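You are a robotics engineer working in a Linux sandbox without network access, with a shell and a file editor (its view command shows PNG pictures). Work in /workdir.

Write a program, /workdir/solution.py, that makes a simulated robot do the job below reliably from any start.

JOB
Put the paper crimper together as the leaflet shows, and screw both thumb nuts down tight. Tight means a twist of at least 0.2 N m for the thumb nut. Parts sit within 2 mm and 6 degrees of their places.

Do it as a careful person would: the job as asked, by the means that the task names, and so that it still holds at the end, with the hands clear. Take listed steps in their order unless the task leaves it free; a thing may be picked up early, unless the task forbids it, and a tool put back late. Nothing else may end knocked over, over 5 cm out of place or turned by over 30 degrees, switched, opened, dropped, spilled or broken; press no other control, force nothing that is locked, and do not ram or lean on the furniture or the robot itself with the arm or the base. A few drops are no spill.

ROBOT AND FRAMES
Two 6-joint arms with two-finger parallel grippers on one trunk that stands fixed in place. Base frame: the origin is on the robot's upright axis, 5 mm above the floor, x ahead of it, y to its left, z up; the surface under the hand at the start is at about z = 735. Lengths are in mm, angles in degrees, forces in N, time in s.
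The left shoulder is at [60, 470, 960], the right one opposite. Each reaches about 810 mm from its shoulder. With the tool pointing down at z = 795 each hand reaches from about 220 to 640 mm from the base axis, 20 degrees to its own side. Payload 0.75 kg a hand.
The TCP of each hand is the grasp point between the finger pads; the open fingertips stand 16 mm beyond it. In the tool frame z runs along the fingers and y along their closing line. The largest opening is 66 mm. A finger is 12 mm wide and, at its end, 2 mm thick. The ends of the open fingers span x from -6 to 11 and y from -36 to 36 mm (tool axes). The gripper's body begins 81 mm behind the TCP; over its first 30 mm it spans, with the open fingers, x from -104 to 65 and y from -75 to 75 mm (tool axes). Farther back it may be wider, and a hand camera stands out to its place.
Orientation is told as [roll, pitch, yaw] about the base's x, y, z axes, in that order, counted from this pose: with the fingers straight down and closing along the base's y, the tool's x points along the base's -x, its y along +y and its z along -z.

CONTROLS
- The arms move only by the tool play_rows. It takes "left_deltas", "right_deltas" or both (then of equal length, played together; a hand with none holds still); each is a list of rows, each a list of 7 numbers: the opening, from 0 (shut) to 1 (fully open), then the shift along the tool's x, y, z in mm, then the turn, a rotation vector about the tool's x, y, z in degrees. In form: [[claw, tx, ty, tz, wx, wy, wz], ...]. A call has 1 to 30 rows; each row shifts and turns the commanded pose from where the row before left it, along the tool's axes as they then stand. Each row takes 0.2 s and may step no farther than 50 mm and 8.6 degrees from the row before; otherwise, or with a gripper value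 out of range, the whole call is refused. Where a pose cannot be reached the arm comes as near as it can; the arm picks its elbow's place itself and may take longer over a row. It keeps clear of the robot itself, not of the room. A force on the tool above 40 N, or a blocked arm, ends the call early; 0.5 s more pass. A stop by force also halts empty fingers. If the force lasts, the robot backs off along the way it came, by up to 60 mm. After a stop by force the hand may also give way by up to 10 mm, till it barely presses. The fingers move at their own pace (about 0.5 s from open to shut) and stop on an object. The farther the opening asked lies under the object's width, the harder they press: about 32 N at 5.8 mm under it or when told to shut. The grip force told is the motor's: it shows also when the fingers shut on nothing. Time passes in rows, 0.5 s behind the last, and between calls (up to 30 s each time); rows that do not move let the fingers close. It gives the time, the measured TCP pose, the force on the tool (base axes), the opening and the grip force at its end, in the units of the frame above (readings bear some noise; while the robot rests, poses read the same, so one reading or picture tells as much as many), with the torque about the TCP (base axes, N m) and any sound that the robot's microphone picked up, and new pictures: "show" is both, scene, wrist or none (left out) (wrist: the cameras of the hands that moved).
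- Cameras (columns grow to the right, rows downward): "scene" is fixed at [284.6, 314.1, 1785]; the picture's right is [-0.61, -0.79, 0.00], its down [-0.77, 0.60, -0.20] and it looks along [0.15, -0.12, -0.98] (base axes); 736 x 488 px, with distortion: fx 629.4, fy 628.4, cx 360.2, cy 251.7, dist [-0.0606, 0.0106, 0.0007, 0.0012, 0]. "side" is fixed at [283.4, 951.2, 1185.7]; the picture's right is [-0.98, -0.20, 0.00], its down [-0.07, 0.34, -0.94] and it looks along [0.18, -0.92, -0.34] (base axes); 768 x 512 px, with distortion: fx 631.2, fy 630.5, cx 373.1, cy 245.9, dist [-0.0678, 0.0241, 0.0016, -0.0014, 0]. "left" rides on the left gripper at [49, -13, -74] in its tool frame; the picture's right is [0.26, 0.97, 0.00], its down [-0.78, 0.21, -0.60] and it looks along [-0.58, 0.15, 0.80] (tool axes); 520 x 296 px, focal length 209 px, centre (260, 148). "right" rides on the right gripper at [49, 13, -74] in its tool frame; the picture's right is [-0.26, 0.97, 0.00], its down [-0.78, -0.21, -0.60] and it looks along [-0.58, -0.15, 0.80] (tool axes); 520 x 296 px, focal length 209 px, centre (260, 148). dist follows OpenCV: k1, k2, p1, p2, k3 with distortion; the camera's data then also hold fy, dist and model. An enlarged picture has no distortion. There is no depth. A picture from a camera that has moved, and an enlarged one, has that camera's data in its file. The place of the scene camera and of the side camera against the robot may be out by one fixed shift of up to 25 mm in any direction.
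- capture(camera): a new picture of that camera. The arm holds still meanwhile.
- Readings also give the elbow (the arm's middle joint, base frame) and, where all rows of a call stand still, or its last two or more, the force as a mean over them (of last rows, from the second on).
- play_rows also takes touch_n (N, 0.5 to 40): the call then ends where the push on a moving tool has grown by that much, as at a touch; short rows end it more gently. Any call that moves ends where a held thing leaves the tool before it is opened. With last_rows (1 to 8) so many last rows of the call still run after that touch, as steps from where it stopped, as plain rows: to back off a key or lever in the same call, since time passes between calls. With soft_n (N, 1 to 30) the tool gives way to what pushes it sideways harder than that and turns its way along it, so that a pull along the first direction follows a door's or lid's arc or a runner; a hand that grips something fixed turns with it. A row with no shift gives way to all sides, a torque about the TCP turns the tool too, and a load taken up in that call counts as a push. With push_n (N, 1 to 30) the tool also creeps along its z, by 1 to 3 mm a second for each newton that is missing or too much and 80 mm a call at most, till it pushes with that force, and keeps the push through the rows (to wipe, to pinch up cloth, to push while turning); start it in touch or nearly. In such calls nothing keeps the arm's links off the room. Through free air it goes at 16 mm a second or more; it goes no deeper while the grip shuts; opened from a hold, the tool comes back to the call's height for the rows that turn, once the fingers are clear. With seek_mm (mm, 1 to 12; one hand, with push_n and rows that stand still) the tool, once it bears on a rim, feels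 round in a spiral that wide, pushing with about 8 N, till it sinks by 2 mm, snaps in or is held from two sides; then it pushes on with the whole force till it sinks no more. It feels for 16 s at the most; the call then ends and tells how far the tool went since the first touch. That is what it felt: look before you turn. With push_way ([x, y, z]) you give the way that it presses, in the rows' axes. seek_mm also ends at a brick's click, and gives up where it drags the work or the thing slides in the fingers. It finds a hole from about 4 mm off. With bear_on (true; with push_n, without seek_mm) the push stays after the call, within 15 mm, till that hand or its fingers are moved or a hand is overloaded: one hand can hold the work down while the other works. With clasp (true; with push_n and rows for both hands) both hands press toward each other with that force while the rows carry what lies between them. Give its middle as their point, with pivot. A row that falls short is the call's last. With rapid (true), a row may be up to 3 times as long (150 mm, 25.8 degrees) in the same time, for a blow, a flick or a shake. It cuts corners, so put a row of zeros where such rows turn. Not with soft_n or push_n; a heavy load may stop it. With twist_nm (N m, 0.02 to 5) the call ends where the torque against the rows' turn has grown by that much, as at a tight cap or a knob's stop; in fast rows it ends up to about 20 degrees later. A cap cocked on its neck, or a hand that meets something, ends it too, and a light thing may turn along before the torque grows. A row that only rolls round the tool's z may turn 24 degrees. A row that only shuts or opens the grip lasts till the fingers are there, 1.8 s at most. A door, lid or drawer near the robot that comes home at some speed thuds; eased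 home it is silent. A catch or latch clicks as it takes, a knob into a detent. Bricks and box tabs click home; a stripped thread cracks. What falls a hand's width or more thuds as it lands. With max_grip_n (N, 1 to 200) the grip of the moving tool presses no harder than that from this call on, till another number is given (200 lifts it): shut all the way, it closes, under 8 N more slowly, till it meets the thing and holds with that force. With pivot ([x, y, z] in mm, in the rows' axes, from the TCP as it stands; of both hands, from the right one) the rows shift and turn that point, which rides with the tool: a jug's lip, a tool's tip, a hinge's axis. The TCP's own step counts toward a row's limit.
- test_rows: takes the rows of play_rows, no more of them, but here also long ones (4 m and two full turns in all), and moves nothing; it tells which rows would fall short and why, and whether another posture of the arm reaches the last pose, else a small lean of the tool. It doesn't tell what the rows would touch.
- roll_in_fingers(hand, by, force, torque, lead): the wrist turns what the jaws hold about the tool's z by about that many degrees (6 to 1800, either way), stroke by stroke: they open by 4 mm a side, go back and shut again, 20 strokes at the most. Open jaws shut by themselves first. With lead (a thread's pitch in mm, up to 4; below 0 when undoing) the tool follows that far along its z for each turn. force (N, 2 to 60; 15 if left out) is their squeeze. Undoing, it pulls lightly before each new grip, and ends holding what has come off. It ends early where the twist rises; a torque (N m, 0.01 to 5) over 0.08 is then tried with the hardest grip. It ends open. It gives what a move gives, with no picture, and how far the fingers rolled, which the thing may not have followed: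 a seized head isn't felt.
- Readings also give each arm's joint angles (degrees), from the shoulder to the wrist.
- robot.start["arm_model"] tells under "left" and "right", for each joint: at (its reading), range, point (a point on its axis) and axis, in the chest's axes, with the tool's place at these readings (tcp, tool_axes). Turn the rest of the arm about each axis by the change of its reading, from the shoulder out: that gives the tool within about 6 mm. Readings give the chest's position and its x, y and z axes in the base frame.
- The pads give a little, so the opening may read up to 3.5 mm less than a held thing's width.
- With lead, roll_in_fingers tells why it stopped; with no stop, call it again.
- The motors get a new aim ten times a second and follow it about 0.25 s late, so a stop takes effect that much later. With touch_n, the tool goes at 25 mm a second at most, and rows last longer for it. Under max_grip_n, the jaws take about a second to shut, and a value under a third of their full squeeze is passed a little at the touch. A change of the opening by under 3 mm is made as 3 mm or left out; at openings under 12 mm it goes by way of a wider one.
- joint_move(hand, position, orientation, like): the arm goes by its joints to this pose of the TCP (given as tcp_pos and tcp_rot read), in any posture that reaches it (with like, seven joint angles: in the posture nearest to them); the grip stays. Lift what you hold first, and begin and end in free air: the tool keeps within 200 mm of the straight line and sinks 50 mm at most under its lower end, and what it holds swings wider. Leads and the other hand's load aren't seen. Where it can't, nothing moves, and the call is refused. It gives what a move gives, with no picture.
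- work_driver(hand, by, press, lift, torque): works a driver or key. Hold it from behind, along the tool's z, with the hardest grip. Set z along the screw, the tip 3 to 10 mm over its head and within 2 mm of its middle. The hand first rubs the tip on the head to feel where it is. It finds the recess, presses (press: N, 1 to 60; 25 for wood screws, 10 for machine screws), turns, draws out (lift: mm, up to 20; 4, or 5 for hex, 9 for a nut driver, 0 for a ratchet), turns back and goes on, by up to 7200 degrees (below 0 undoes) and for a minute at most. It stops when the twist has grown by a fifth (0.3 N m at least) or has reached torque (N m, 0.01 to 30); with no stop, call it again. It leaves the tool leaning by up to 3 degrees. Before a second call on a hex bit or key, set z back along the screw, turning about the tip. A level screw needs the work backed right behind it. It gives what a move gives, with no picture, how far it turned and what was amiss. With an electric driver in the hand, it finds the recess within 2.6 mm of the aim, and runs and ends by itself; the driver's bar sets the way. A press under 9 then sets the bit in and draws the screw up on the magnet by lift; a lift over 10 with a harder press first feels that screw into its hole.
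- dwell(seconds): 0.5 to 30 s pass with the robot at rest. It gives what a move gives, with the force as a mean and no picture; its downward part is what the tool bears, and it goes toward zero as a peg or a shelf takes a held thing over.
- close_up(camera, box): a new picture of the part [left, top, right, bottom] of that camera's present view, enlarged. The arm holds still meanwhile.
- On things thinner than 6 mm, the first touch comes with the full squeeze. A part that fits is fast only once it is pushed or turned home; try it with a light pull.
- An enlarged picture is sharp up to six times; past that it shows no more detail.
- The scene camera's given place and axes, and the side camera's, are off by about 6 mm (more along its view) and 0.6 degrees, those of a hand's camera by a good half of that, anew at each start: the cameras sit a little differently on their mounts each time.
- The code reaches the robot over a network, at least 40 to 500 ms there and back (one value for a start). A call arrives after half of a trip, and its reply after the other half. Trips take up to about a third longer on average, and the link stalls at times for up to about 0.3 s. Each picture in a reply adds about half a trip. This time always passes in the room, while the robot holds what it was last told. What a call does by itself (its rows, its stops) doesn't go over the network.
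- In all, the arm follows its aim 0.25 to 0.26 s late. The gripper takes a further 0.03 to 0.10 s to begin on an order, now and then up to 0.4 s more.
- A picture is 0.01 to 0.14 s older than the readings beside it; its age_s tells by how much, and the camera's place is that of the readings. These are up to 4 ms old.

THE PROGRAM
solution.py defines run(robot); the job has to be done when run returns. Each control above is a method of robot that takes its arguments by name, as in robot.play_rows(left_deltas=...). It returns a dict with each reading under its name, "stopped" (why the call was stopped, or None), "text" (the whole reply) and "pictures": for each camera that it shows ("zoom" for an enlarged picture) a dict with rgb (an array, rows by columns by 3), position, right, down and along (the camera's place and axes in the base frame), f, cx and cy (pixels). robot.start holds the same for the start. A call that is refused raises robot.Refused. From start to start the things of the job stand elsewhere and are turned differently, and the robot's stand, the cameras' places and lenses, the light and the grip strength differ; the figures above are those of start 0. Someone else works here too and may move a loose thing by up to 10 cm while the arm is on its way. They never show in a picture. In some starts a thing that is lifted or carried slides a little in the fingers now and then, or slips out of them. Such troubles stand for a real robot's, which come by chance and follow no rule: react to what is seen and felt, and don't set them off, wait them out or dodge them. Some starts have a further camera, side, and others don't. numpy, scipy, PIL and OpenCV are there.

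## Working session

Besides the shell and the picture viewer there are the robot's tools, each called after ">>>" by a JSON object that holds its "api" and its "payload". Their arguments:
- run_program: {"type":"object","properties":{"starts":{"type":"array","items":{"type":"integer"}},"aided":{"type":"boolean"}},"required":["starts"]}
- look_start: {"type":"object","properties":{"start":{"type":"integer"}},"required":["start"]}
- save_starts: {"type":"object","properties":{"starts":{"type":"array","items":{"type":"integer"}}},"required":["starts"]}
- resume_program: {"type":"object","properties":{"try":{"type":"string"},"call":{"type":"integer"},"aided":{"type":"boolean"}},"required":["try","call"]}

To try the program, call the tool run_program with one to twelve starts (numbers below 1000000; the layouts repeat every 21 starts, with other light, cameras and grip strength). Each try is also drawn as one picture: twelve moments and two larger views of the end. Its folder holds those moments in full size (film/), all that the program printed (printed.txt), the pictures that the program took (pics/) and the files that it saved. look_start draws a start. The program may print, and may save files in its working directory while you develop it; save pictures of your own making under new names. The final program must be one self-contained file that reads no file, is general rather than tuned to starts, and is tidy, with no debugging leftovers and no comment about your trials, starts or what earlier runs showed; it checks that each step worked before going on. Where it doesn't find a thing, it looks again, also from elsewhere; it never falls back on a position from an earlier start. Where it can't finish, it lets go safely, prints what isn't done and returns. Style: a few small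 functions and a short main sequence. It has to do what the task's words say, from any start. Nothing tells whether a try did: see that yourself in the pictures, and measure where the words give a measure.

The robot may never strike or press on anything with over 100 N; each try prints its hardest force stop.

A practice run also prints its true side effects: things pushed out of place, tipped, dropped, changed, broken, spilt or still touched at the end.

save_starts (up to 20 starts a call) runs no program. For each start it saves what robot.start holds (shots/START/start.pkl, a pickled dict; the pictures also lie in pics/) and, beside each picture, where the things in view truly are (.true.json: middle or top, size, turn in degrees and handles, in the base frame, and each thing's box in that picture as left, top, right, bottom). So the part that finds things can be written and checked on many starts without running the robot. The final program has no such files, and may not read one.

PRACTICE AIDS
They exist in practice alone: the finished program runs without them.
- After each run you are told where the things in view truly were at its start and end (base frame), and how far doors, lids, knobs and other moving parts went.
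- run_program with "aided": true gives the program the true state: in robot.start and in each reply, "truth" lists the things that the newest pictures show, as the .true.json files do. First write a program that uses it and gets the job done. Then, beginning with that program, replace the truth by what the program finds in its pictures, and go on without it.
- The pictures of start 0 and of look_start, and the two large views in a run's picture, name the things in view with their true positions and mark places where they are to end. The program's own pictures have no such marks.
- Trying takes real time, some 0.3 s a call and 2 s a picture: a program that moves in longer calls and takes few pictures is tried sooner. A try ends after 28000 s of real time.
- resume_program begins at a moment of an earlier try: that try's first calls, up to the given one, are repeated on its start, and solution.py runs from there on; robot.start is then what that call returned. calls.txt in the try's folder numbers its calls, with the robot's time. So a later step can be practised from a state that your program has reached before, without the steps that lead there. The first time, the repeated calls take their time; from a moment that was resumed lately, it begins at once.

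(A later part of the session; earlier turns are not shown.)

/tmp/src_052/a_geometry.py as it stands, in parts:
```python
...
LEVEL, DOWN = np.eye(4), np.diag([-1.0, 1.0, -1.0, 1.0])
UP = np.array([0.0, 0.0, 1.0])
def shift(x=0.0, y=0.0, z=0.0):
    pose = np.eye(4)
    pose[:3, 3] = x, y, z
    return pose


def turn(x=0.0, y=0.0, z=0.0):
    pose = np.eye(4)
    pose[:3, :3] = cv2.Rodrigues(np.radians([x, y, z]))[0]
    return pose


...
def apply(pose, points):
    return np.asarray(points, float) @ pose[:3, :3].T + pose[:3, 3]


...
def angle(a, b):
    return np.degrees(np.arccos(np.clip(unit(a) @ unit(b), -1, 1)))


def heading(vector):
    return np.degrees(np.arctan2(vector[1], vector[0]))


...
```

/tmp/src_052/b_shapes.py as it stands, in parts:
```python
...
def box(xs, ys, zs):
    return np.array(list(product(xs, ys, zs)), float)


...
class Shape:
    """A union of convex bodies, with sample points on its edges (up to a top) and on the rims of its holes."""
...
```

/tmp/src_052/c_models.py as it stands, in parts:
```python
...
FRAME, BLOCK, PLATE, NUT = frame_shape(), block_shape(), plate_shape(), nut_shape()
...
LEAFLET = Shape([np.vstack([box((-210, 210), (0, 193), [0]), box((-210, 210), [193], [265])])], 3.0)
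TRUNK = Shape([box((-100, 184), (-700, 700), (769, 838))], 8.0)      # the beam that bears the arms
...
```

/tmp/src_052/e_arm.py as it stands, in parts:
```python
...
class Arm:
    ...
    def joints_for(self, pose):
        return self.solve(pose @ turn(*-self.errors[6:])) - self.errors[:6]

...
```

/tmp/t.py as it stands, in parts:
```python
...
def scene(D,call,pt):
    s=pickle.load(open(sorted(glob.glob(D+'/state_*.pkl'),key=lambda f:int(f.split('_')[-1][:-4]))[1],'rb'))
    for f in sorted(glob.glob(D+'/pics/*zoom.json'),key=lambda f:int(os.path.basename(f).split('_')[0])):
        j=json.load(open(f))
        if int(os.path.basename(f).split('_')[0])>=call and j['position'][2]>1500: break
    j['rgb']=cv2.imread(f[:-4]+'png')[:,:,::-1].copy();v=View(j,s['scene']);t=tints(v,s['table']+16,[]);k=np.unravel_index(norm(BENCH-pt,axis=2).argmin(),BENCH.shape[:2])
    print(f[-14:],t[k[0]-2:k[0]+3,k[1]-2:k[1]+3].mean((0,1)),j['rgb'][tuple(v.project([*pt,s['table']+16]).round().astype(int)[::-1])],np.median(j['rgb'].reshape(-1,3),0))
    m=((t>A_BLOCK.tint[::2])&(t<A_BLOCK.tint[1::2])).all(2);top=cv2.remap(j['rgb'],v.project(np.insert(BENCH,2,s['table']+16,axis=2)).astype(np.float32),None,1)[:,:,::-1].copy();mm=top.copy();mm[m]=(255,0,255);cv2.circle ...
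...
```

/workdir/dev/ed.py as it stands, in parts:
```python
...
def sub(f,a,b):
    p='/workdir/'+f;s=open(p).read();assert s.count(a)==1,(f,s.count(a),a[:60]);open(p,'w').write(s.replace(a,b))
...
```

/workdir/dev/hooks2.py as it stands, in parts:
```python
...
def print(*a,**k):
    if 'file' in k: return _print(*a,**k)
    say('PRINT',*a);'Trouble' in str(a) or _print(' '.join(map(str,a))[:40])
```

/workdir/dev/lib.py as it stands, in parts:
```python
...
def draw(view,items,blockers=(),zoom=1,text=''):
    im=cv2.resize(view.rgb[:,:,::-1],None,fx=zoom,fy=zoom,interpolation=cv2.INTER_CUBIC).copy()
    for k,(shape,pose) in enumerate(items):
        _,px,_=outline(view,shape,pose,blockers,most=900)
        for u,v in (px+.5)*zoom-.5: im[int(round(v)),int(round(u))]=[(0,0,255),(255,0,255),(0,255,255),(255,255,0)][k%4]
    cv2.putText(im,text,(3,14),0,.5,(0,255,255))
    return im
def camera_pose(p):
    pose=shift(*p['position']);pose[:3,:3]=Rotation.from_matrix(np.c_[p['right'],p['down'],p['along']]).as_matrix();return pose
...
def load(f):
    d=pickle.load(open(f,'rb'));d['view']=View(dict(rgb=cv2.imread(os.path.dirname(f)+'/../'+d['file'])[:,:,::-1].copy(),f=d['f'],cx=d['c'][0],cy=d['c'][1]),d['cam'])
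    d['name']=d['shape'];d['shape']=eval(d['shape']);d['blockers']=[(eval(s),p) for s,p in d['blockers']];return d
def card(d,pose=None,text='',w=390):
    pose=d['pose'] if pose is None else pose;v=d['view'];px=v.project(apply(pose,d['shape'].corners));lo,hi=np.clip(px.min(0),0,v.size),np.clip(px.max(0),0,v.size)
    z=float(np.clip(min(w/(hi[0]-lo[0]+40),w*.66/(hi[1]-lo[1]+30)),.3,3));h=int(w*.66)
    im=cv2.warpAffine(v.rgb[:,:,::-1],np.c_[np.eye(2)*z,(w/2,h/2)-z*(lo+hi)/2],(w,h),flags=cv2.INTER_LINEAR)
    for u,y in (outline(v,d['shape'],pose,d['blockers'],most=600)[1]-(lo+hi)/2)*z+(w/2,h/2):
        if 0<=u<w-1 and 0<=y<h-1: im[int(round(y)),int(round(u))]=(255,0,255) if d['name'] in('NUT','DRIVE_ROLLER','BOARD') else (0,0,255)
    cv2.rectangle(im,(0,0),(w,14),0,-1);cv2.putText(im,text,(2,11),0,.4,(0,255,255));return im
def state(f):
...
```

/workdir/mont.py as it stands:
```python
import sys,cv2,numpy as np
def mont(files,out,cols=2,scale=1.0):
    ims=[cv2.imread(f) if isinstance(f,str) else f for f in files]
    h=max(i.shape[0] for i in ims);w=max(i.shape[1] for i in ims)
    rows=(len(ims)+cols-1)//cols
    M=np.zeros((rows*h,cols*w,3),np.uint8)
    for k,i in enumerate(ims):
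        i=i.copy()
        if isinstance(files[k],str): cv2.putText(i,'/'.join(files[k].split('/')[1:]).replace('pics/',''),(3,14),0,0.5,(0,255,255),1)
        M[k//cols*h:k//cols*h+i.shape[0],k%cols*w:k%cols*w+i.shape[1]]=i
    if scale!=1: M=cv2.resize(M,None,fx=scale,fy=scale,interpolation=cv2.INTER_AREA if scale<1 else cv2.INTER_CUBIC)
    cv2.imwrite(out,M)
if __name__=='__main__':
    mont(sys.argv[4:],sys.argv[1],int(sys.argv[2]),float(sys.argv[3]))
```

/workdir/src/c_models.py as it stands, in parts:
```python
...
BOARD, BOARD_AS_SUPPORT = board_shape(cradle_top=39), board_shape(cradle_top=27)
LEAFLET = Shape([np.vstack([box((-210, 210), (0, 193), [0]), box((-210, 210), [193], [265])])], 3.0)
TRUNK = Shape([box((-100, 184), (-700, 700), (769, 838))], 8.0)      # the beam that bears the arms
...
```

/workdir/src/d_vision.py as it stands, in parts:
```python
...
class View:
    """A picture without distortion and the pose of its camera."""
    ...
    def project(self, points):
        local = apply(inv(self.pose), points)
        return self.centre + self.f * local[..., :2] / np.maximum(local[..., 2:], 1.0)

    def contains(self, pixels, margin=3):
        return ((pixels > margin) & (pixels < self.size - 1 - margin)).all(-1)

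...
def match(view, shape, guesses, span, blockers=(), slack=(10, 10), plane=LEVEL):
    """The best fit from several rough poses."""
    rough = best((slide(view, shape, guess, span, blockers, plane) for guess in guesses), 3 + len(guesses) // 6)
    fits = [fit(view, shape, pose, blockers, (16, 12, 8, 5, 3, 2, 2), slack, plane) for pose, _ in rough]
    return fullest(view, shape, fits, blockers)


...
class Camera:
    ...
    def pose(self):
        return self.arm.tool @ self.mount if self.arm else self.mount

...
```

```bash
cd /workdir/dev && cat > t1.py <<'E'
from lib import *
import matplotlib; 
c=state('052_start323/state_639');print('leaflet',c.leaflet.pose[:3,3],heading(c.leaflet.pose[:,0]))
R='/workdir/runs/052_start323/'
ims=[]
for n in range(332,342):
    f=glob.glob(R+f'dbg/{n:03d}_*.pkl')[0];d=load(f);print(n,d['call'],d['name'],d['by'],round(d['score'],2),d['pose'][:3,3],round(heading(d['pose'][:,0]),1))
    if n==334:
        tool=d['cam']@inv(c.left.camera.mount);print('tool',tool[:3,3],c.left.joints_for(tool),'nut in tool',(inv(tool)@d['pose'])[:3,3])
P=sorted(glob.glob(R+'pics/*.png'));print([p.split('/')[-1] for p in P if 728<=int(p.split('/')[-1].split('_')[0])<=747])
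E
sed -i '/matplotlib/d' t1.py; python t1.py; ls ../runs/052_start323/pics | sed -n '1,6p;600,604p'; cat mont.py
```

```text
leaflet [678.39 130.39 731.17] -90.60305076767119
332 725 NUT sight<sight<examine 0.73 [687.24 287.03 739.58] -179.2
333 729 NUT sight<sight<take_hold 0.75 [687.19 287.59 740.29] -178.3
334 732 NUT sight<sight<take_hold 0.78 [687.17 287.52 740.19] -177.8
tool [667.55 286.91 770.28] [-22.97  51.67  74.61  47.18  20.11 -64.03] nut in tool [ 4.48 -0.84 35.63]
335 742 LEAFLET recognise<search<search 0.65 [687.71 129.57 713.87] -90.4
336 743 LEAFLET recognise<search<search 0.48 [709.53  22.35 727.45] -92.6
337 744 CLOSED_FRAME recognise<search<search 0.76 [492.17 242.27 731.3 ] -57.8
338 745 BOARD recognise<search<search 0.8 [ 511.84 -118.4   732.67] -85.1
339 746 NUT recognise<search<search 0.78 [ 492.92 -331.62  740.98] 0.0
340 749 CLOSED_FRAME sight<sight<examine 0.71 [491.09 242.05 730.43] -58.0
341 749 CLOSED_FRAME sight<sight<examine 0.71 [491.08 242.05 730.43] -58.0
['730_zoom.png', '734_zoom.png', '738_zoom.png', '742_zoom.png', '746_zoom.png']
000_left.json
000_left.png
000_right.json
000_right.png
000_scene.json
000_scene.png
1767_zoom.png
176_zoom.json
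176_zoom.png
1771_zoom.json
1771_zoom.pngcat: mont.py: No such file or directory
```

```bash
cd /workdir/dev && cat > t1.py <<'E'
from lib import *
c=state('052_start323/state_639')
R='/workdir/runs/052_start323/'
ims=[]
for n in (332,333,334,335):
    f=glob.glob(R+f'dbg/{n:03d}_*.pkl')[0];d=load(f);print(d['cam'][:3,3]);ims.append(cv2.resize(draw(d['view'],[(LEAFLET,c.leaflet.pose),(NUT,shift(687.2,287.5,740)@turn(x=180))],text=str(n)),(736,440)))
for n in (742,):
    ims.append(cv2.resize(cv2.imread(R+f'pics/{n}_zoom.png'),(736,440)))
im=cv2.imread(R+'film/07_1333s.png');print(im.shape);ims.append(cv2.resize(im[210:320,90:274],(736,440),interpolation=cv2.INTER_CUBIC))
cv2.imwrite('/workdir/v/a.png',np.vstack([np.hstack(ims[k:k+2]) for k in(0,2,4)]))
import json
for f in glob.glob('/workdir/shots/8/pics/*scene.true.json')+glob.glob('/workdir/shots/8/*scene.true.json'):
    for t in json.load(open(f)) if isinstance(json.load(open(f)),list) else json.load(open(f))['things']:
        if 'leaflet' in t['name']: print(t)
E
python t1.py
```

```text
[564.55 296.21 864.92]
[567.19 267.48 811.29]
[581.28 267.78 795.88]
[ 212.73  171.71 1641.32]
(400, 640, 3)
```

View /workdir/v/a.png

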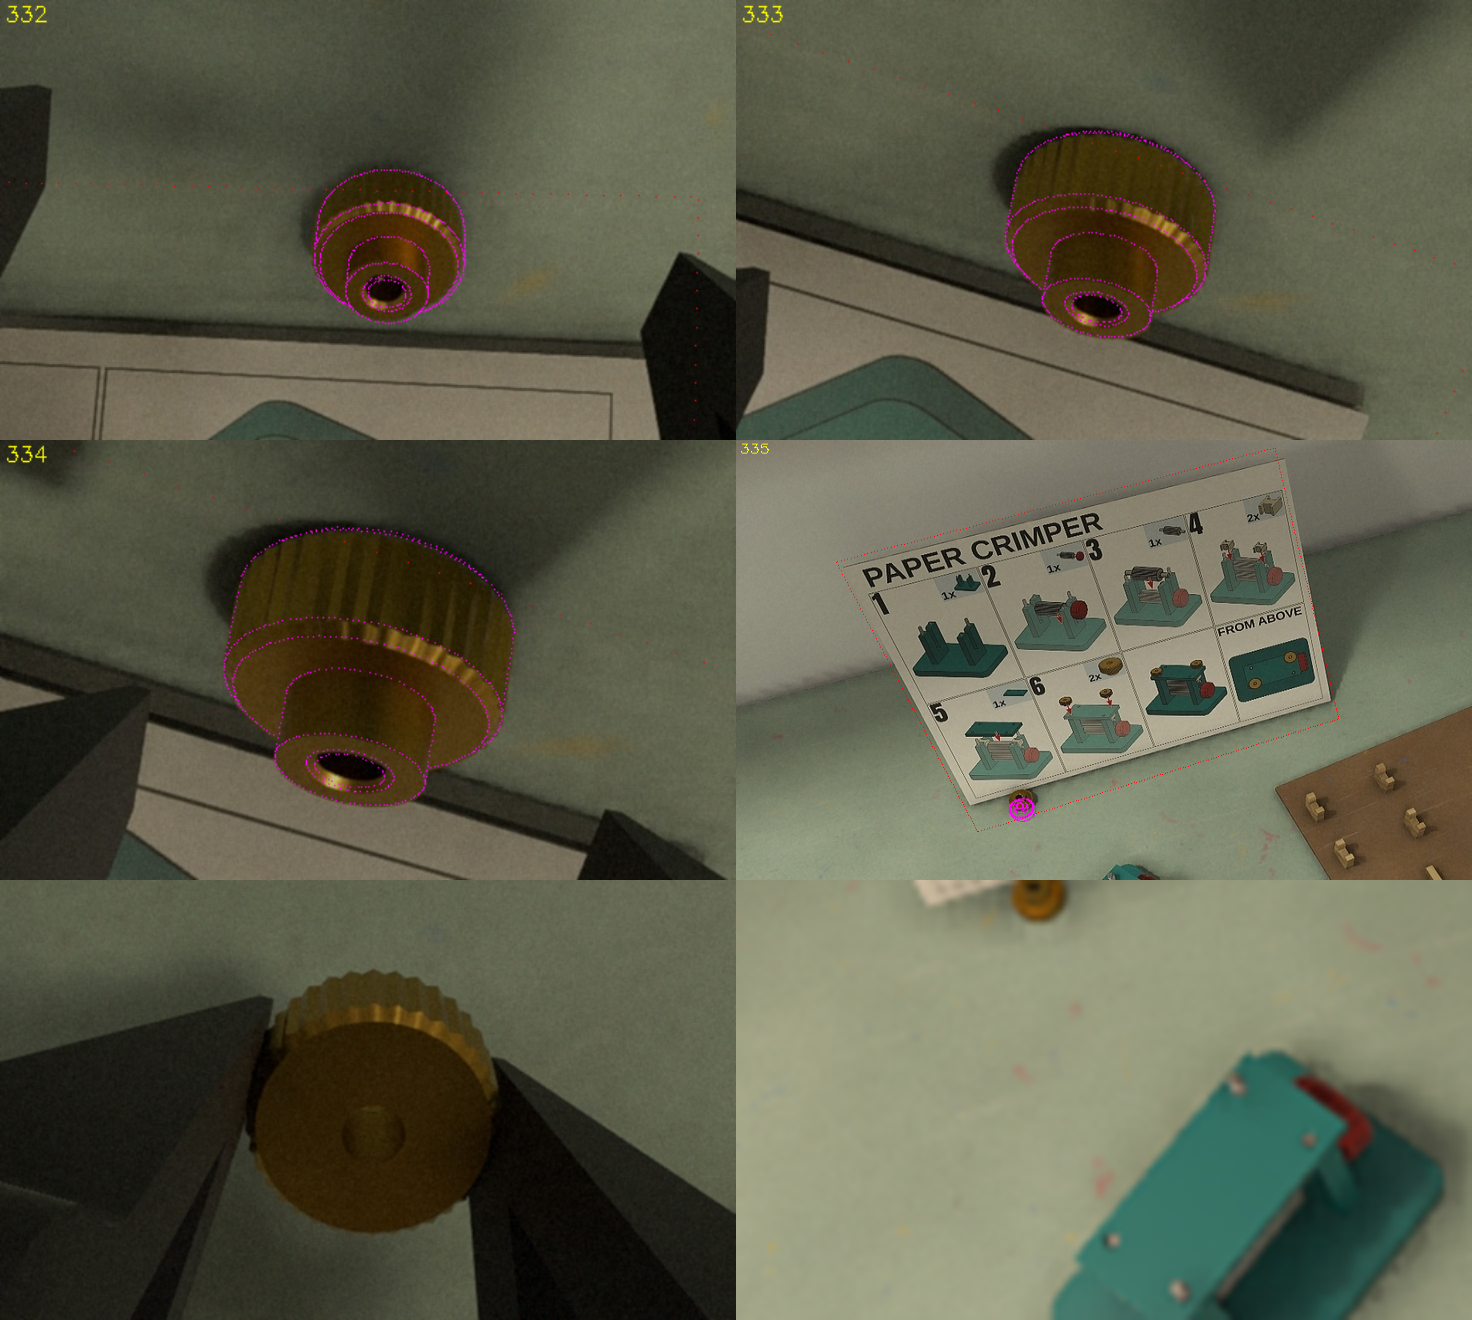

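```bash
cd /workdir/dev && ls ../shots/8 ../shots/8/pics; cat > t2.py <<'E'
import json,glob
for s in sorted(glob.glob('/workdir/shots/*'),key=lambda s:int(s.split('/')[-1])):
    for f in glob.glob(s+'/**/*.true.json',recursive=True):
        T=json.load(open(f));T=T if isinstance(T,list) else T['things']
        L=[t for t in T if 'leaflet' in t['name']]
        if L:
            t=L[0];n=int(s.split('/')[-1]);print(n,n%21,{k:v for k,v in t.items() if k not in('name','box')});break
E
python t2.py | cut -c1-170 | head -40; ls *.py | tr '\n' ' '
```

```text
../shots/8:
pics
start.pkl

../shots/8/pics:
000_left.json
000_left.png
000_left.true.json
000_right.json
000_right.png
000_right.true.json
000_scene.json
000_scene.png
000_scene.true.json
000_side.json
000_side.png
000_side.true.json
0 0 {'centre': [793.0, 250.0, 868.0], 'size': [420.0, 193.0, 265.0], 'yaw': -97.0, 'tilt': 0, 'foot_top_z': [735.0, 1000.0]}
5 5 {'centre': [770.0, 225.0, 869.0], 'size': [420.0, 193.0, 265.0], 'yaw': -90.0, 'tilt': 0, 'foot_top_z': [736.0, 1001.0]}
10 10 {'centre': [780.0, 245.0, 875.0], 'size': [420.0, 193.0, 265.0], 'yaw': -86.0, 'tilt': 0, 'foot_top_z': [743.0, 1008.0]}
14 14 {'centre': [775.0, 183.0, 880.0], 'size': [420.0, 193.0, 265.0], 'yaw': -79.0, 'tilt': 0, 'foot_top_z': [747.0, 1012.0]}
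207 18 {'centre': [786.0, 182.0, 868.0], 'size': [420.0, 193.0, 265.0], 'yaw': -85.0, 'tilt': 0, 'foot_top_z': [736.0, 1001.0]}
210 0 {'centre': [793.0, 250.0, 865.0], 'size': [420.0, 193.0, 265.0], 'yaw': -97.0, 'tilt': 0, 'foot_top_z': [732.0, 998.0]}
217 7 {'centre': [778.0, 196.0, 876.0], 'size': [420.0, 193.0, 265.0], 'yaw': -85.0, 'tilt': 0, 'foot_top_z': [743.0, 1008.0]}
1008 0 {'centre': [793.0, 250.0, 877.0], 'size': [420.0, 193.0, 265.0], 'yaw': -97.0, 'tilt': 0, 'foot_top_z': [744.0, 1010.0]}
1011 3 {'centre': [745.0, 332.0, 881.0], 'size': [420.0, 193.0, 265.0], 'yaw': -89.0, 'tilt': 0, 'foot_top_z': [748.0, 1013.0]}
1014 6 {'centre': [768.0, 240.0, 881.0], 'size': [420.0, 193.0, 265.0], 'yaw': -94.0, 'tilt': 0, 'foot_top_z': [748.0, 1014.0]}
1015 7 {'centre': [778.0, 196.0, 867.0], 'size': [420.0, 193.0, 265.0], 'yaw': -85.0, 'tilt': 0, 'foot_top_z': [734.0, 1000.0]}
1025 17 {'centre': [797.0, 210.0, 865.0], 'size': [420.0, 193.0, 265.0], 'yaw': -88.0, 'tilt': 0, 'foot_top_z': [732.0, 997.0]}
1027 19 {'centre': [773.0, 316.0, 863.0], 'size': [420.0, 193.0, 265.0], 'yaw': -89.0, 'tilt': 0, 'foot_top_z': [731.0, 996.0]}
1032 3 {'centre': [745.0, 332.0, 863.0], 'size': [420.0, 193.0, 265.0], 'yaw': -89.0, 'tilt': 0, 'foot_top_z': [730.0, 996.0]}
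1034 5 {'centre': [770.0, 225.0, 880.0], 'size': [420.0, 193.0, 265.0], 'yaw': -90.0, 'tilt': 0, 'foot_top_z': [748.0, 1013.0]}
1038 9 {'centre': [783.0, 290.0, 874.0], 'size': [420.0, 193.0, 265.0], 'yaw': -84.0, 'tilt': 0, 'foot_top_z': [741.0, 1007.0]}
1048 19 {'centre': [773.0, 316.0, 875.0], 'size': [420.0, 193.0, 265.0], 'yaw': -89.0, 'tilt': 0, 'foot_top_z': [742.0, 1008.0]}
1050 0 {'centre': [793.0, 250.0, 870.0], 'size': [420.0, 193.0, 265.0], 'yaw': -97.0, 'tilt': 0, 'foot_top_z': [737.0, 1003.0]}
1053 3 {'centre': [745.0, 332.0, 865.0], 'size': [420.0, 193.0, 265.0], 'yaw': -89.0, 'tilt': 0, 'foot_top_z': [732.0, 998.0]}
1057 7 {'centre': [778.0, 196.0, 882.0], 'size': [420.0, 193.0, 265.0], 'yaw': -85.0, 'tilt': 0, 'foot_top_z': [750.0, 1015.0]}
1060 10 {'centre': [780.0, 245.0, 868.0], 'size': [420.0, 193.0, 265.0], 'yaw': -86.0, 'tilt': 0, 'foot_top_z': [735.0, 1000.0]}
1064 14 {'centre': [775.0, 183.0, 879.0], 'size': [420.0, 193.0, 265.0], 'yaw': -79.0, 'tilt': 0, 'foot_top_z': [746.0, 1012.0]}
1067 17 {'centre': [797.0, 210.0, 876.0], 'size': [420.0, 193.0, 265.0], 'yaw': -88.0, 'tilt': 0, 'foot_top_z': [744.0, 1009.0]}
1074 3 {'centre': [745.0, 332.0, 873.0], 'size': [420.0, 193.0, 265.0], 'yaw': -89.0, 'tilt': 0, 'foot_top_z': [741.0, 1006.0]}
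1078 7 {'centre': [778.0, 196.0, 876.0], 'size': [420.0, 193.0, 265.0], 'yaw': -85.0, 'tilt': 0, 'foot_top_z': [743.0, 1009.0]}
1080 9 {'centre': [783.0, 290.0, 868.0], 'size': [420.0, 193.0, 265.0], 'yaw': -84.0, 'tilt': 0, 'foot_top_z': [736.0, 1001.0]}
1087 16 {'centre': [792.0, 135.0, 879.0], 'size': [420.0, 193.0, 265.0], 'yaw': -92.0, 'tilt': 0, 'foot_top_z': [747.0, 1012.0]}
1090 19 {'centre': [773.0, 316.0, 865.0], 'size': [420.0, 193.0, 265.0], 'yaw': -89.0, 'tilt': 0, 'foot_top_z': [732.0, 998.0]}
1101 9 {'centre': [783.0, 290.0, 879.0], 'size': [420.0, 193.0, 265.0], 'yaw': -84.0, 'tilt': 0, 'foot_top_z': [747.0, 1012.0]}
amb.py base0.py bias.py brd.py cal.py cards.py col.py dims.py dims2.py down.py e.py ed.py eye.py fails.py fing.py hooks.py hooks2.py kin.py lag.py lay.py leaf.py leaf2.py leaf3.py lib.py mc.py mc2.py multi.py noise.py nutin.py offline.py pl2.py pl3.py plantest.py plot.py plot1.py pol.py pst.py q.py q2.py rep.py resight.py rol.py roll.py rolltune.py scene.py scores.py show.py slips.py srch.py srch2.py stand.py t1.py t2.py tt.py wide.py x_hand.py x_jm.py x_nut.py x_res.py x_scr.py x_tight.py 
```

```bash
cd /workdir/dev && cat > t2.py <<'E'
import re,glob,numpy as np
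np.set_printoptions(precision=0,suppress=True,linewidth=200)
for f in sorted(glob.glob('/workdir/runs/05[02]*/log.txt')+glob.glob('/workdir/runs/044*/log.txt')):
    T=open(f).read();T=T[T.find('cal L'):]
    A=np.array([m.split() for m in re.findall(r'leaflet: \[([^\]]*)\]',T)],float);print(f[14:27],A[:,0] if len(A) else '',T.count('leaflet: MISSING'))
E
python t2.py; cat > t1.py <<'E'
from lib import *
R='/workdir/runs/052_start323/'
ims=[]
for f in sorted(glob.glob(R+'dbg/*LEAFLET.pkl'))[:14]:
    d=load(f);print(f[-15:-12],d['call'],round(d['score'],2),d['guesses'][1][:3,3],d['pose'][:3,3],round(heading(d['pose'][:,0]),1),round(angle(d['pose'][:3,2],UP),1),round(d['span']),d['slack'][0]);ims.append(card(d,text=f[-15:]))
cv2.imwrite('/workdir/v/a.png',np.vstack([np.hstack(ims[k:k+4]) for k in(0,4,8)]))
E
python t1.py
```

```text
044_start1041 [707. 703. 703.] 0
044_start1097 [674. 675. 674.] 0
044_start147/ [694. 694. 694.] 0
044_start300/ [678. 678. 678.] 0
044_start301/ [686. 686. 686.] 0
044_start302/ [711. 711. 711. 711. 711.] 0
044_start303/ [691. 691. 691.] 0
044_start304/ [689. 690. 690.] 0
044_start305/ [658. 658. 658. 658.] 0
044_start306/ [705. 705. 705. 705. 705.] 0
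044_start307/ [743. 743. 743. 743.] 0
044_start308/ [670. 659. 658. 670.] 0
050_start317/ [697. 697. 697. 696. 696. 696. 697. 696.] 0
050_start318/ [655. 655. 655. 655.] 0
050_start322/ [690. 689. 689. 688. 688. 689.] 0
050_start323/ [683. 687. 683. 687. 689. 686. 688. 688. 689. 688. 687. 687. 688. 686.] 0
050_start324/ [682. 682. 682. 682. 682.] 0
050_start325/ [680. 687. 678. 678. 678. 678. 679. 678. 678. 678.] 0
050_start326/ [659. 659. 659. 659.] 0
050_start327/ [708. 708. 708. 708. 708. 708. 708. 708. 708. 708.] 0
050_start328/ [744. 715. 744. 744. 744. 744.] 0
050_start329/  0
050_start330/ [683. 677. 677. 678. 678.] 0
050_start331/ [701. 701. 701. 701. 701. 701.] 0
052_start317/ [697. 696. 696. 696. 697. 697.] 0
052_start323/ [679. 678. 710. 678. 681. 678. 682. 682. 679. 678. 679. 680. 682. 678.] 0
052_start325/ [687. 681. 681. 681. 681.] 0
052_start329/ [683. 683. 683. 683. 683.] 0
052_start332/ [688. 678. 696. 694.] 0
052_start333/ [689. 689. 689. 689. 689.] 0
052_start334/ [677. 648. 677.] 0
052_start336/ [697. 697. 697. 697. 697.] 0
052_start337/ [708. 708. 708. 708. 708. 708. 708. 708. 708. 708. 708. 708. 708.] 0
052_start338/ [697. 696. 696. 696.] 0
052_start339/ [656. 656. 656.] 0
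052_start340/ [736. 732. 733. 740. 732.] 0
001 8 0.65 [698. 104. 735.] [681.22 108.61 723.53] -91.7 4.9 111 (np.float64(35.85281295139854), 8)
054 82 0.65 [702.   126.   731.17] [688.87 129.47 712.86] -90.7 4.7 111 (np.float64(35.65229503328863), 8)
101 194 0.66 [702.   126.   731.17] [688.71 129.48 712.9 ] -90.7 4.7 111 (np.float64(35.65229503328863), 8)
131 241 0.63 [702.   128.   731.17] [713.84 124.11 724.14] -90.7 2.9 111 (np.float64(35.65011649083816), 8)
159 290 0.65 [702.   126.   731.17] [688.54 129.46 713.06] -90.6 4.7 111 (np.float64(35.65229503328863), 8)
325 717 0.68 [702.   126.   731.17] [692.33 129.52 711.47] -91.6 5.5 111 (np.float64(35.65229503328863), 8)
326 718 0.48 [702.   -52.   731.17] [710.73  22.32 725.11] -92.3 1.3 116 (np.float64(36.22998816835629), 8)
335 742 0.65 [702.   128.   731.17] [687.71 129.57 713.87] -90.4 4.4 111 (np.float64(35.65011649083816), 8)
336 743 0.48 [702.   -50.   731.17] [709.53  22.35 727.45] -92.6 1.4 116 (np.float64(36.21937289163862), 8)
419 1262 0.69 [702.   126.   731.17] [693.43 129.65 711.15] -91.8 5.7 111 (np.float64(35.65229503328863), 8)
420 1263 0.47 [702.   -52.   731.17] [709.61  22.31 727.42] -92.4 1.3 116 (np.float64(36.22998816835629), 8)
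431 1352 0.69 [702.   126.   731.17] [693.5  129.6  711.14] -91.7 5.7 111 (np.float64(35.65229503328863), 8)
432 1353 0.47 [702.   -52.   731.17] [707.6   19.27 730.84] -92.4 1.7 116 (np.float64(36.22998816835629), 8)
442 1441 0.65 [702.   126.   731.17] [689.17 129.63 713.12] -90.7 4.6 111 (np.float64(35.65229503328863), 8)
```

View /workdir/v/a.png

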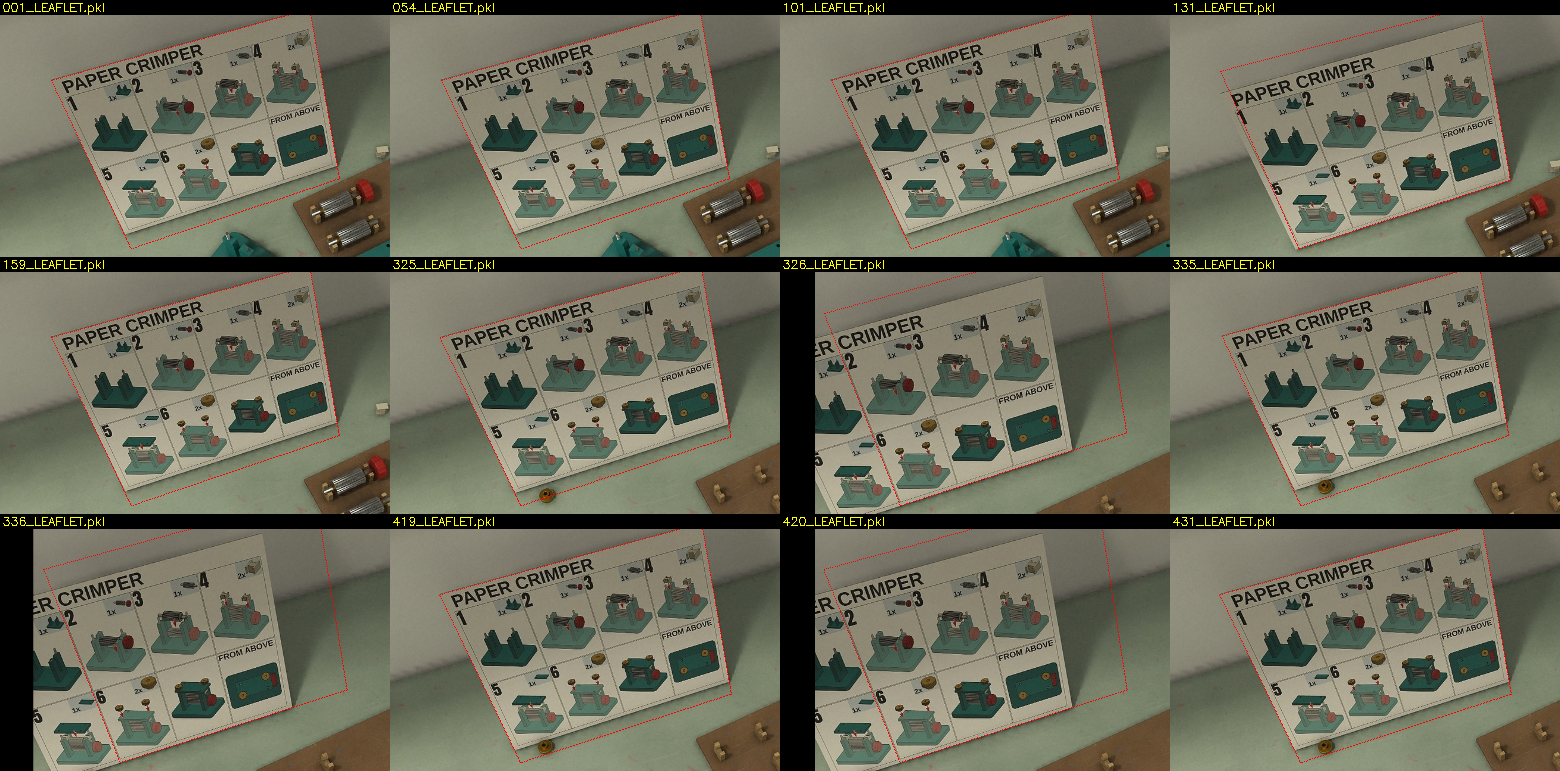

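```bash
cd /workdir/dev && cat > t1.py <<'E'
from lib import *
ims=[]
for r in ('052_start317','052_start325','052_start332','052_start334','052_start340','044_start308','050_start328','050_start330'):
    F=[load(f) for f in sorted(glob.glob(f'/workdir/runs/{r}/dbg/*LEAFLET.pkl'))];F=[d for d in F if d['call']>40];d=max(F,key=lambda d:d['score'])
    print(r,d['call'],round(d['score'],2),d['guesses'][1][:3,3],d['pose'][:3,3],round(heading(d['pose'][:,0]),1),round(angle(d['pose'][:3,2],UP),1),round(d['span']));ims.append(card(d,text=r))
cv2.imwrite('/workdir/v/a.png',np.vstack([np.hstack(ims[k:k+4]) for k in(0,4)]))
E
python t1.py
```

```text
052_start317 252 0.59 [688.07 229.25 732.22] [693.91 226.82 740.17] -93.7 6.5 95
052_start325 83 0.81 [680.07 238.75 731.87] [692.42 243.1  722.04] -85.6 10.3 103
052_start332 1176 0.67 [690.   210.   731.66] [704.88 210.75 711.69] -84.3 6.3 113
052_start334 203 0.73 [668.   314.   743.13] [661.93 313.42 719.19] -88.5 5.3 116
052_start340 85 0.6 [738.   196.   738.48] [752.38 202.94 701.01] -82.9 5.2 111
044_start308 88 0.66 [674.26 171.51 745.45] [686.73 179.47 703.19] -72.4 6.3 114
050_start328 261 0.82 [736.   176.   744.98] [750.53 180.82 730.16] -92.2 10.3 104
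050_start330 325 0.7 [696.07 130.75 747.01] [687.32 132.7  730.33] -85.6 5.4 113
```

View /workdir/v/a.png

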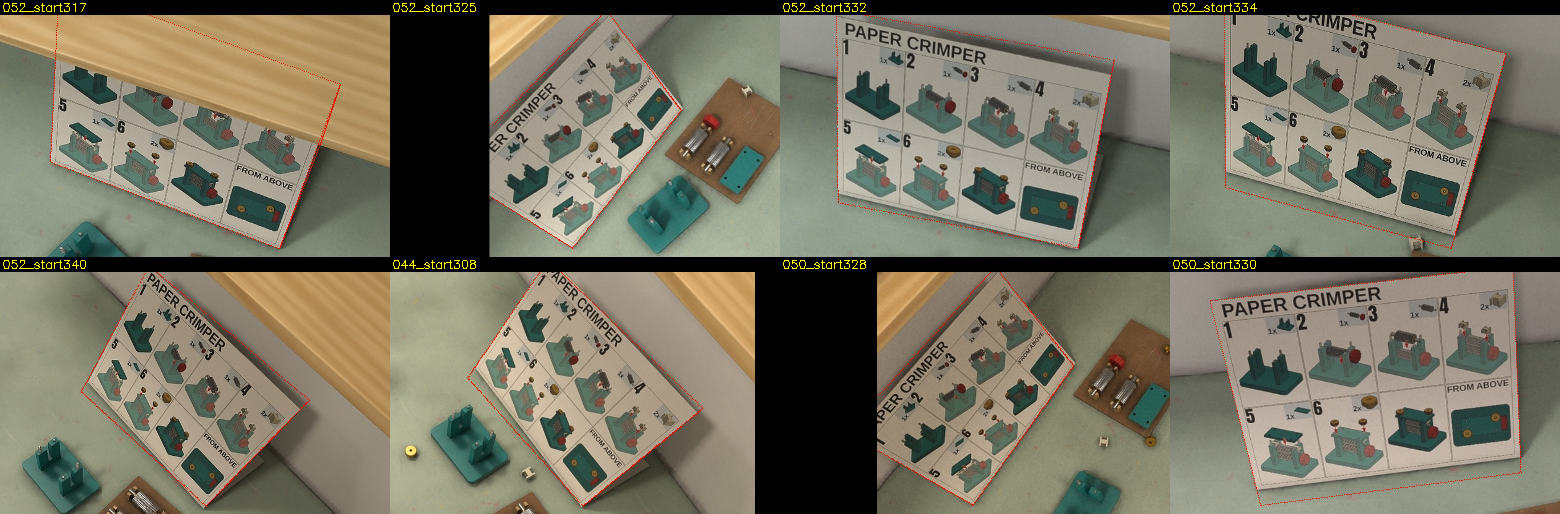

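```bash
cd /workdir/dev && cat > t1.py <<'E'
from lib import *
D=[]
for r in sorted(glob.glob('/workdir/runs/05[02]*')+glob.glob('/workdir/runs/044*')):
    F=[(pickle.load(open(f,'rb')),f) for f in sorted(glob.glob(f'{r}/dbg/*LEAFLET.pkl'))];F=[(d,f) for d,f in F if d['call']>60]
    if F: d=load(F[0][1]);d['r']=r[14:];D.append(d)
TR={0:(793,250,-97),5:(770,225,-90),10:(780,245,-86),14:(775,183,-79),18:(786,182,-85),7:(778,196,-85),3:(745,332,-89),6:(768,240,-94),17:(797,210,-88),19:(773,316,-89),9:(783,290,-84),2:(790,223,-93)}
for run,z0 in ((130,2),(139,2),(139,5),(148,8),(155,8)):
    S=Shape([np.vstack([box((-210,210),[0],[z0]),box((-210,210),[run],[0,265])])],3.0);out=[]
    for d in D:
        p,s=match(d['view'],S,d['guesses'],d['span'],[],d['slack'][0]);n=int(d['r'].split('start')[1])%21
        tilt=np.degrees(np.arcsin(p[2,1]));e=apply(inv(shift(*TR[n][:2],d['guesses'][0][2,3])@turn(z=TR[n][2])@shift(y=-96.5)),p[:3,3]) if n in TR else [np.nan]*3
        out.append([s,tilt,*e])
    out=np.array(out);print(run,z0,'median',np.nanmedian(out,0),'mean score',out[:,0].mean().round(3),'std',np.nanstd(out,0))
E
python t1.py
```

```text
130 2 median [ 0.83 -3.57 -1.08  2.58  9.17] mean score 0.804 std [ 0.13  3.14  4.9   9.08 10.55]
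139 2 median [ 0.91 -2.89 -0.24 -0.67  6.6 ] mean score 0.862 std [0.12 1.23 3.92 4.06 7.82]
139 5 median [ 0.87 -3.36 -0.08 -2.28  7.19] mean score 0.838 std [0.12 1.49 4.17 4.55 8.3 ]
148 8 median [ 0.89 -1.05 -0.1  -1.16  2.05] mean score 0.855 std [0.12 0.78 3.76 3.65 6.05]
155 8 median [ 0.93  1.05  0.03  0.79 -1.08] mean score 0.868 std [0.13 0.61 3.24 2.82 5.07]
```

```bash
cd /workdir/dev && python - <<'E'
s=open('t1.py').read()
s=s.replace("((130,2),(139,2),(139,5),(148,8),(155,8))","((151,[0]),(151,[0,5]),(151,[4]),(151,[0,8]))").replace("box((-210,210),[0],[z0])","box((-210,210),[0],z0)")
open('t1.py','w').write(s)
E
python t1.py
```

```text
151 [0] median [ 0.87  1.06 -0.57  3.02  1.27] mean score 0.84 std [0.12 0.73 3.26 3.4  2.56]
151 [0, 5] median [ 0.9   0.97 -0.5   3.41  0.5 ] mean score 0.856 std [0.12 0.49 3.26 2.67 4.56]
151 [4] median [ 0.93  0.39 -0.13  1.26  1.33] mean score 0.867 std [0.12 0.41 3.3  2.85 4.58]
151 [0, 8] median [ 0.92  0.95 -0.31  3.7   0.04] mean score 0.864 std [0.12 0.48 3.29 2.66 4.55]
```

```bash
cd /workdir/dev && cat ed.py && python - <<'E'
from ed import *
sub('c_models',"box((-210, 210), (0, 193), [0]), box((-210, 210), [193], [265])","box((-210, 210), [0], [4]), box((-210, 210), [151], (0, 265))")
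E
cat > t1.py <<'E'
from lib import *
R='/workdir/runs/052_start337/'
ims=[]
for f in sorted(glob.glob(R+'dbg/4*NUT.pkl')):
    d=load(f)
    if d['pose'][0,3]<300: print(f[-11:-8],d['call'],d['by'],round(d['score'],2),d['guesses'][0][:3,3],d['pose'][:3,3],d['cam'][:3,3]);ims.append(cv2.resize(draw(d['view'],[(NUT,d['pose']),(TRUNK,LEVEL)],text=f[-11:]),(520,296)))
ims=ims[:5]+[cv2.resize(cv2.imread(sorted(glob.glob(R+'film/*'))[-1]),(520,296))]
cv2.imwrite('/workdir/v/a.png',np.vstack([np.hstack(ims[k:k+3]) for k in(0,3)]))
E
python t1.py
```

```text
import re
def sub(f,a,b):
    p='/workdir/'+f;s=open(p).read();assert s.count(a)==1,(f,s.count(a),a[:60]);open(p,'w').write(s.replace(a,b))
def put(f,code):
    """replace the def/class blocks of the same names (top level or methods)"""
    p='/workdir/'+f;s=open(p).read();code=code.strip('\n');ind=re.match(' *',code).group()
    for blk in re.split(r'\n+(?=%s(?:def|class) )'%ind,code):
        name=re.match(r' *(def|class) (\w+)',blk).group(2)
        m=re.search(r'^%s(def|class) %s\b.*\n(?:(?:%s .*)?\n)*'%(ind,name,ind),s+'\n',re.M)
        if m: old=m.group().rstrip('\n');s=s.replace(old,blk.rstrip('\n'));last=blk.rstrip('\n')
        else: s=s.replace(last,last+('\n\n' if ind else '\n\n\n')+blk.rstrip('\n')) if 'last' in dir() else s.rstrip('\n')+('\n\n' if ind else '\n\n\n')+blk.rstrip('\n')+'\n';last=blk.rstrip('\n')
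    open(p,'w').write(s)
def drop(f,name,ind=''):
    p='/workdir/'+f;s=open(p).read();m=re.search(r'^%s(def|class) %s\b.*\n(?:(?:%s .*)?\n)*'%(ind,name,ind),s,re.M);open(p,'w').write(s.replace(m.group(),''))Traceback (most recent call last):
  File "<stdin>", line 2, in <module>
  File "/workdir/dev/ed.py", line 3, in sub
    p='/workdir/'+f;s=open(p).read();assert s.count(a)==1,(f,s.count(a),a[:60]);open(p,'w').write(s.replace(a,b))
                      ~~~~^^^
FileNotFoundError: [Errno 2] No such file or directory: '/workdir/c_models'
Traceback (most recent call last):
  File "/workdir/dev/t1.py", line 8, in <module>
    cv2.imwrite('/workdir/v/a.png',np.vstack([np.hstack(ims[k:k+3]) for k in(0,3)]))
                                              ~~~~~~~~~^^^^^^^^^^^^
ValueError: need at least one array to concatenate
```

View /workdir/v/a.png

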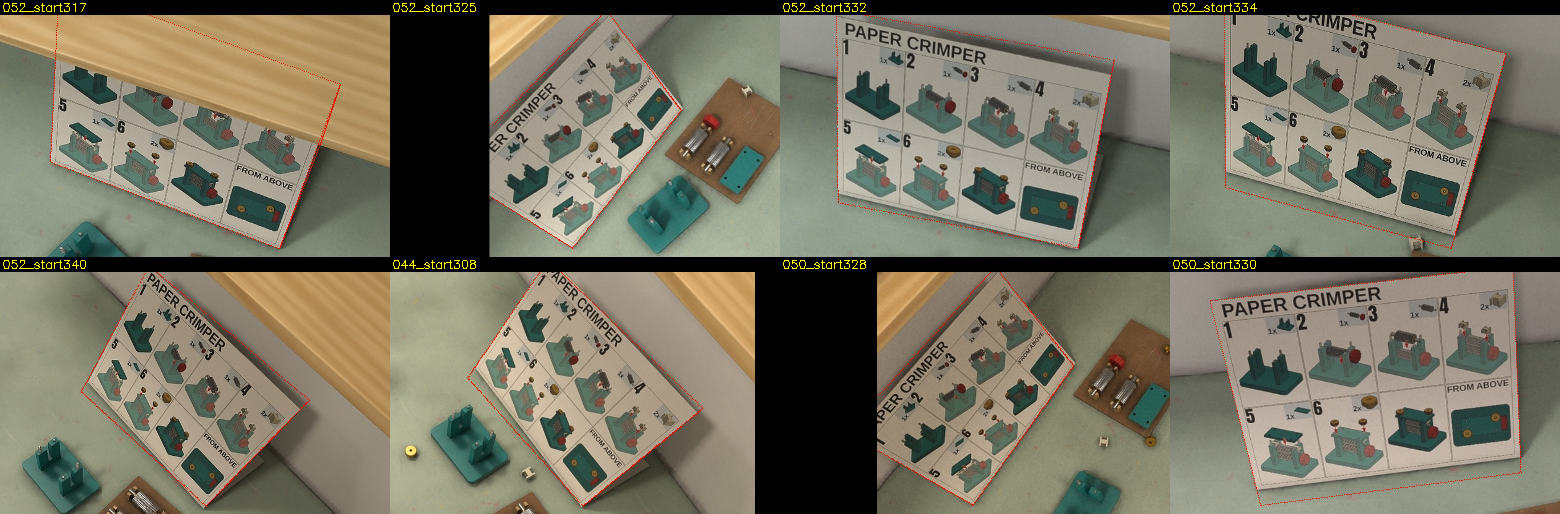

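```bash
cd /workdir/dev && python - <<'E'
from ed import *
sub('src/c_models.py',"box((-210, 210), (0, 193), [0]), box((-210, 210), [193], [265])","box((-210, 210), [0], [4]), box((-210, 210), [151], (0, 265))")
E
cat > t1.py <<'E'
from lib import *
R='/workdir/runs/052_start337/'
ims=[]
for f in sorted(glob.glob(R+'dbg/4*NUT.pkl'))[:12]:
    d=load(f);print(f[-11:-8],d['call'],d['by'],round(d['score'],2),d['guesses'][0][:3,3],d['pose'][:3,3],d['cam'][:3,3])
    if int(f[-11:-8]) in(401,402,403): ims.append(cv2.resize(draw(d['view'],[(NUT,d['pose']),(TRUNK,LEVEL)],text=f[-11:]),(520,296)))
c=state('052_start337/'+sorted(os.path.basename(f)[:-4] for f in glob.glob(R+'state_9*')+glob.glob(R+'state_10??.*'))[0])
for j in sorted(glob.glob(R+'pics/*zoom.json'),key=lambda p:-int(os.path.basename(p).split('_')[0])):
    p=json.load(open(j));p['rgb']=cv2.imread(j[:-4]+'png')[:,:,::-1];v=View(p,camera_pose(p))
    if v.contains(v.project(np.array([157,5,743.]))) and p['f']<400 and len(ims)<6: print(j[-14:],p['position']);ims.append(cv2.resize(draw(v,[(TRUNK,LEVEL)],text=j[-14:]),(520,296)))
while len(ims)<6: ims.append(cv2.resize(cv2.imread(sorted(glob.glob(R+'film/*'))[-1]),(520,296)))
cv2.imwrite('/workdir/v/a.png',np.vstack([np.hstack(ims[k:k+3]) for k in(0,3)]))
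E
python t1.py
```

```text
400 1077 sight<sight<check_seat 0.27 [466.1  253.51 847.94] [462.57 253.74 848.12] [395.53 243.81 998.11]
401 1093 recognise<search<search 0.47 [428.   -54.   746.54] [434.78 -45.45 748.71] [ 172.92 -256.11 1016.66]
402 1097 sight<sight<examine 0.27 [427.51 -51.21 756.4 ] [408.21 -39.54 756.95] [348.93  25.27 886.66]
403 1097 sight<sight<examine 0.34 [427.51 -51.21 756.4 ] [428.55 -66.85 757.57] [348.93  25.27 886.66]
411 1109 sight<sight<check_seat 0.27 [466.09 253.71 848.32] [462.59 253.89 848.89] [395.58 242.99 997.46]
412 1125 recognise<search<search 0.33 [430.   -54.   746.54] [437.28 -45.44 742.4 ] [ 172.18 -256.45 1018.08]
413 1145 recognise<search<search 0.37 [495.52 -27.96 759.54] [492.59 -36.2  762.51] [ 287.55 -225.75 1017.57]
414 1146 recognise<search<search 0.42 [440.04 -51.95 746.46] [431.61 -51.85 749.84] [ 287.55 -225.75 1017.57]
415 1158 recognise<search<search 0.43 [499.86 -28.79 762.49] [513.59 -18.6  757.85] [ 370.42 -115.54  966.24]
416 1170 recognise<search<search 0.4 [503.18 -34.7  759.34] [510.03 -30.33 759.56] [ 406.34 -329.77 1016.3 ]
417 1171 recognise<search<search 0.36 [443.73 -52.03 748.5 ] [443.05 -47.16 749.86] [ 406.34 -329.77 1016.3 ]
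418 1188 recognise<search<search 0.32 [506.85 -29.91 759.34] [503.26 -26.27 761.06] [ 455.61 -223.27  967.21]
1579_zoom.json [176.9, -258.9, 1023.1]
1571_zoom.json [196.1, -115.5, 1023.4]
1567_zoom.json [184.8, 260.2, 1030.5]
```

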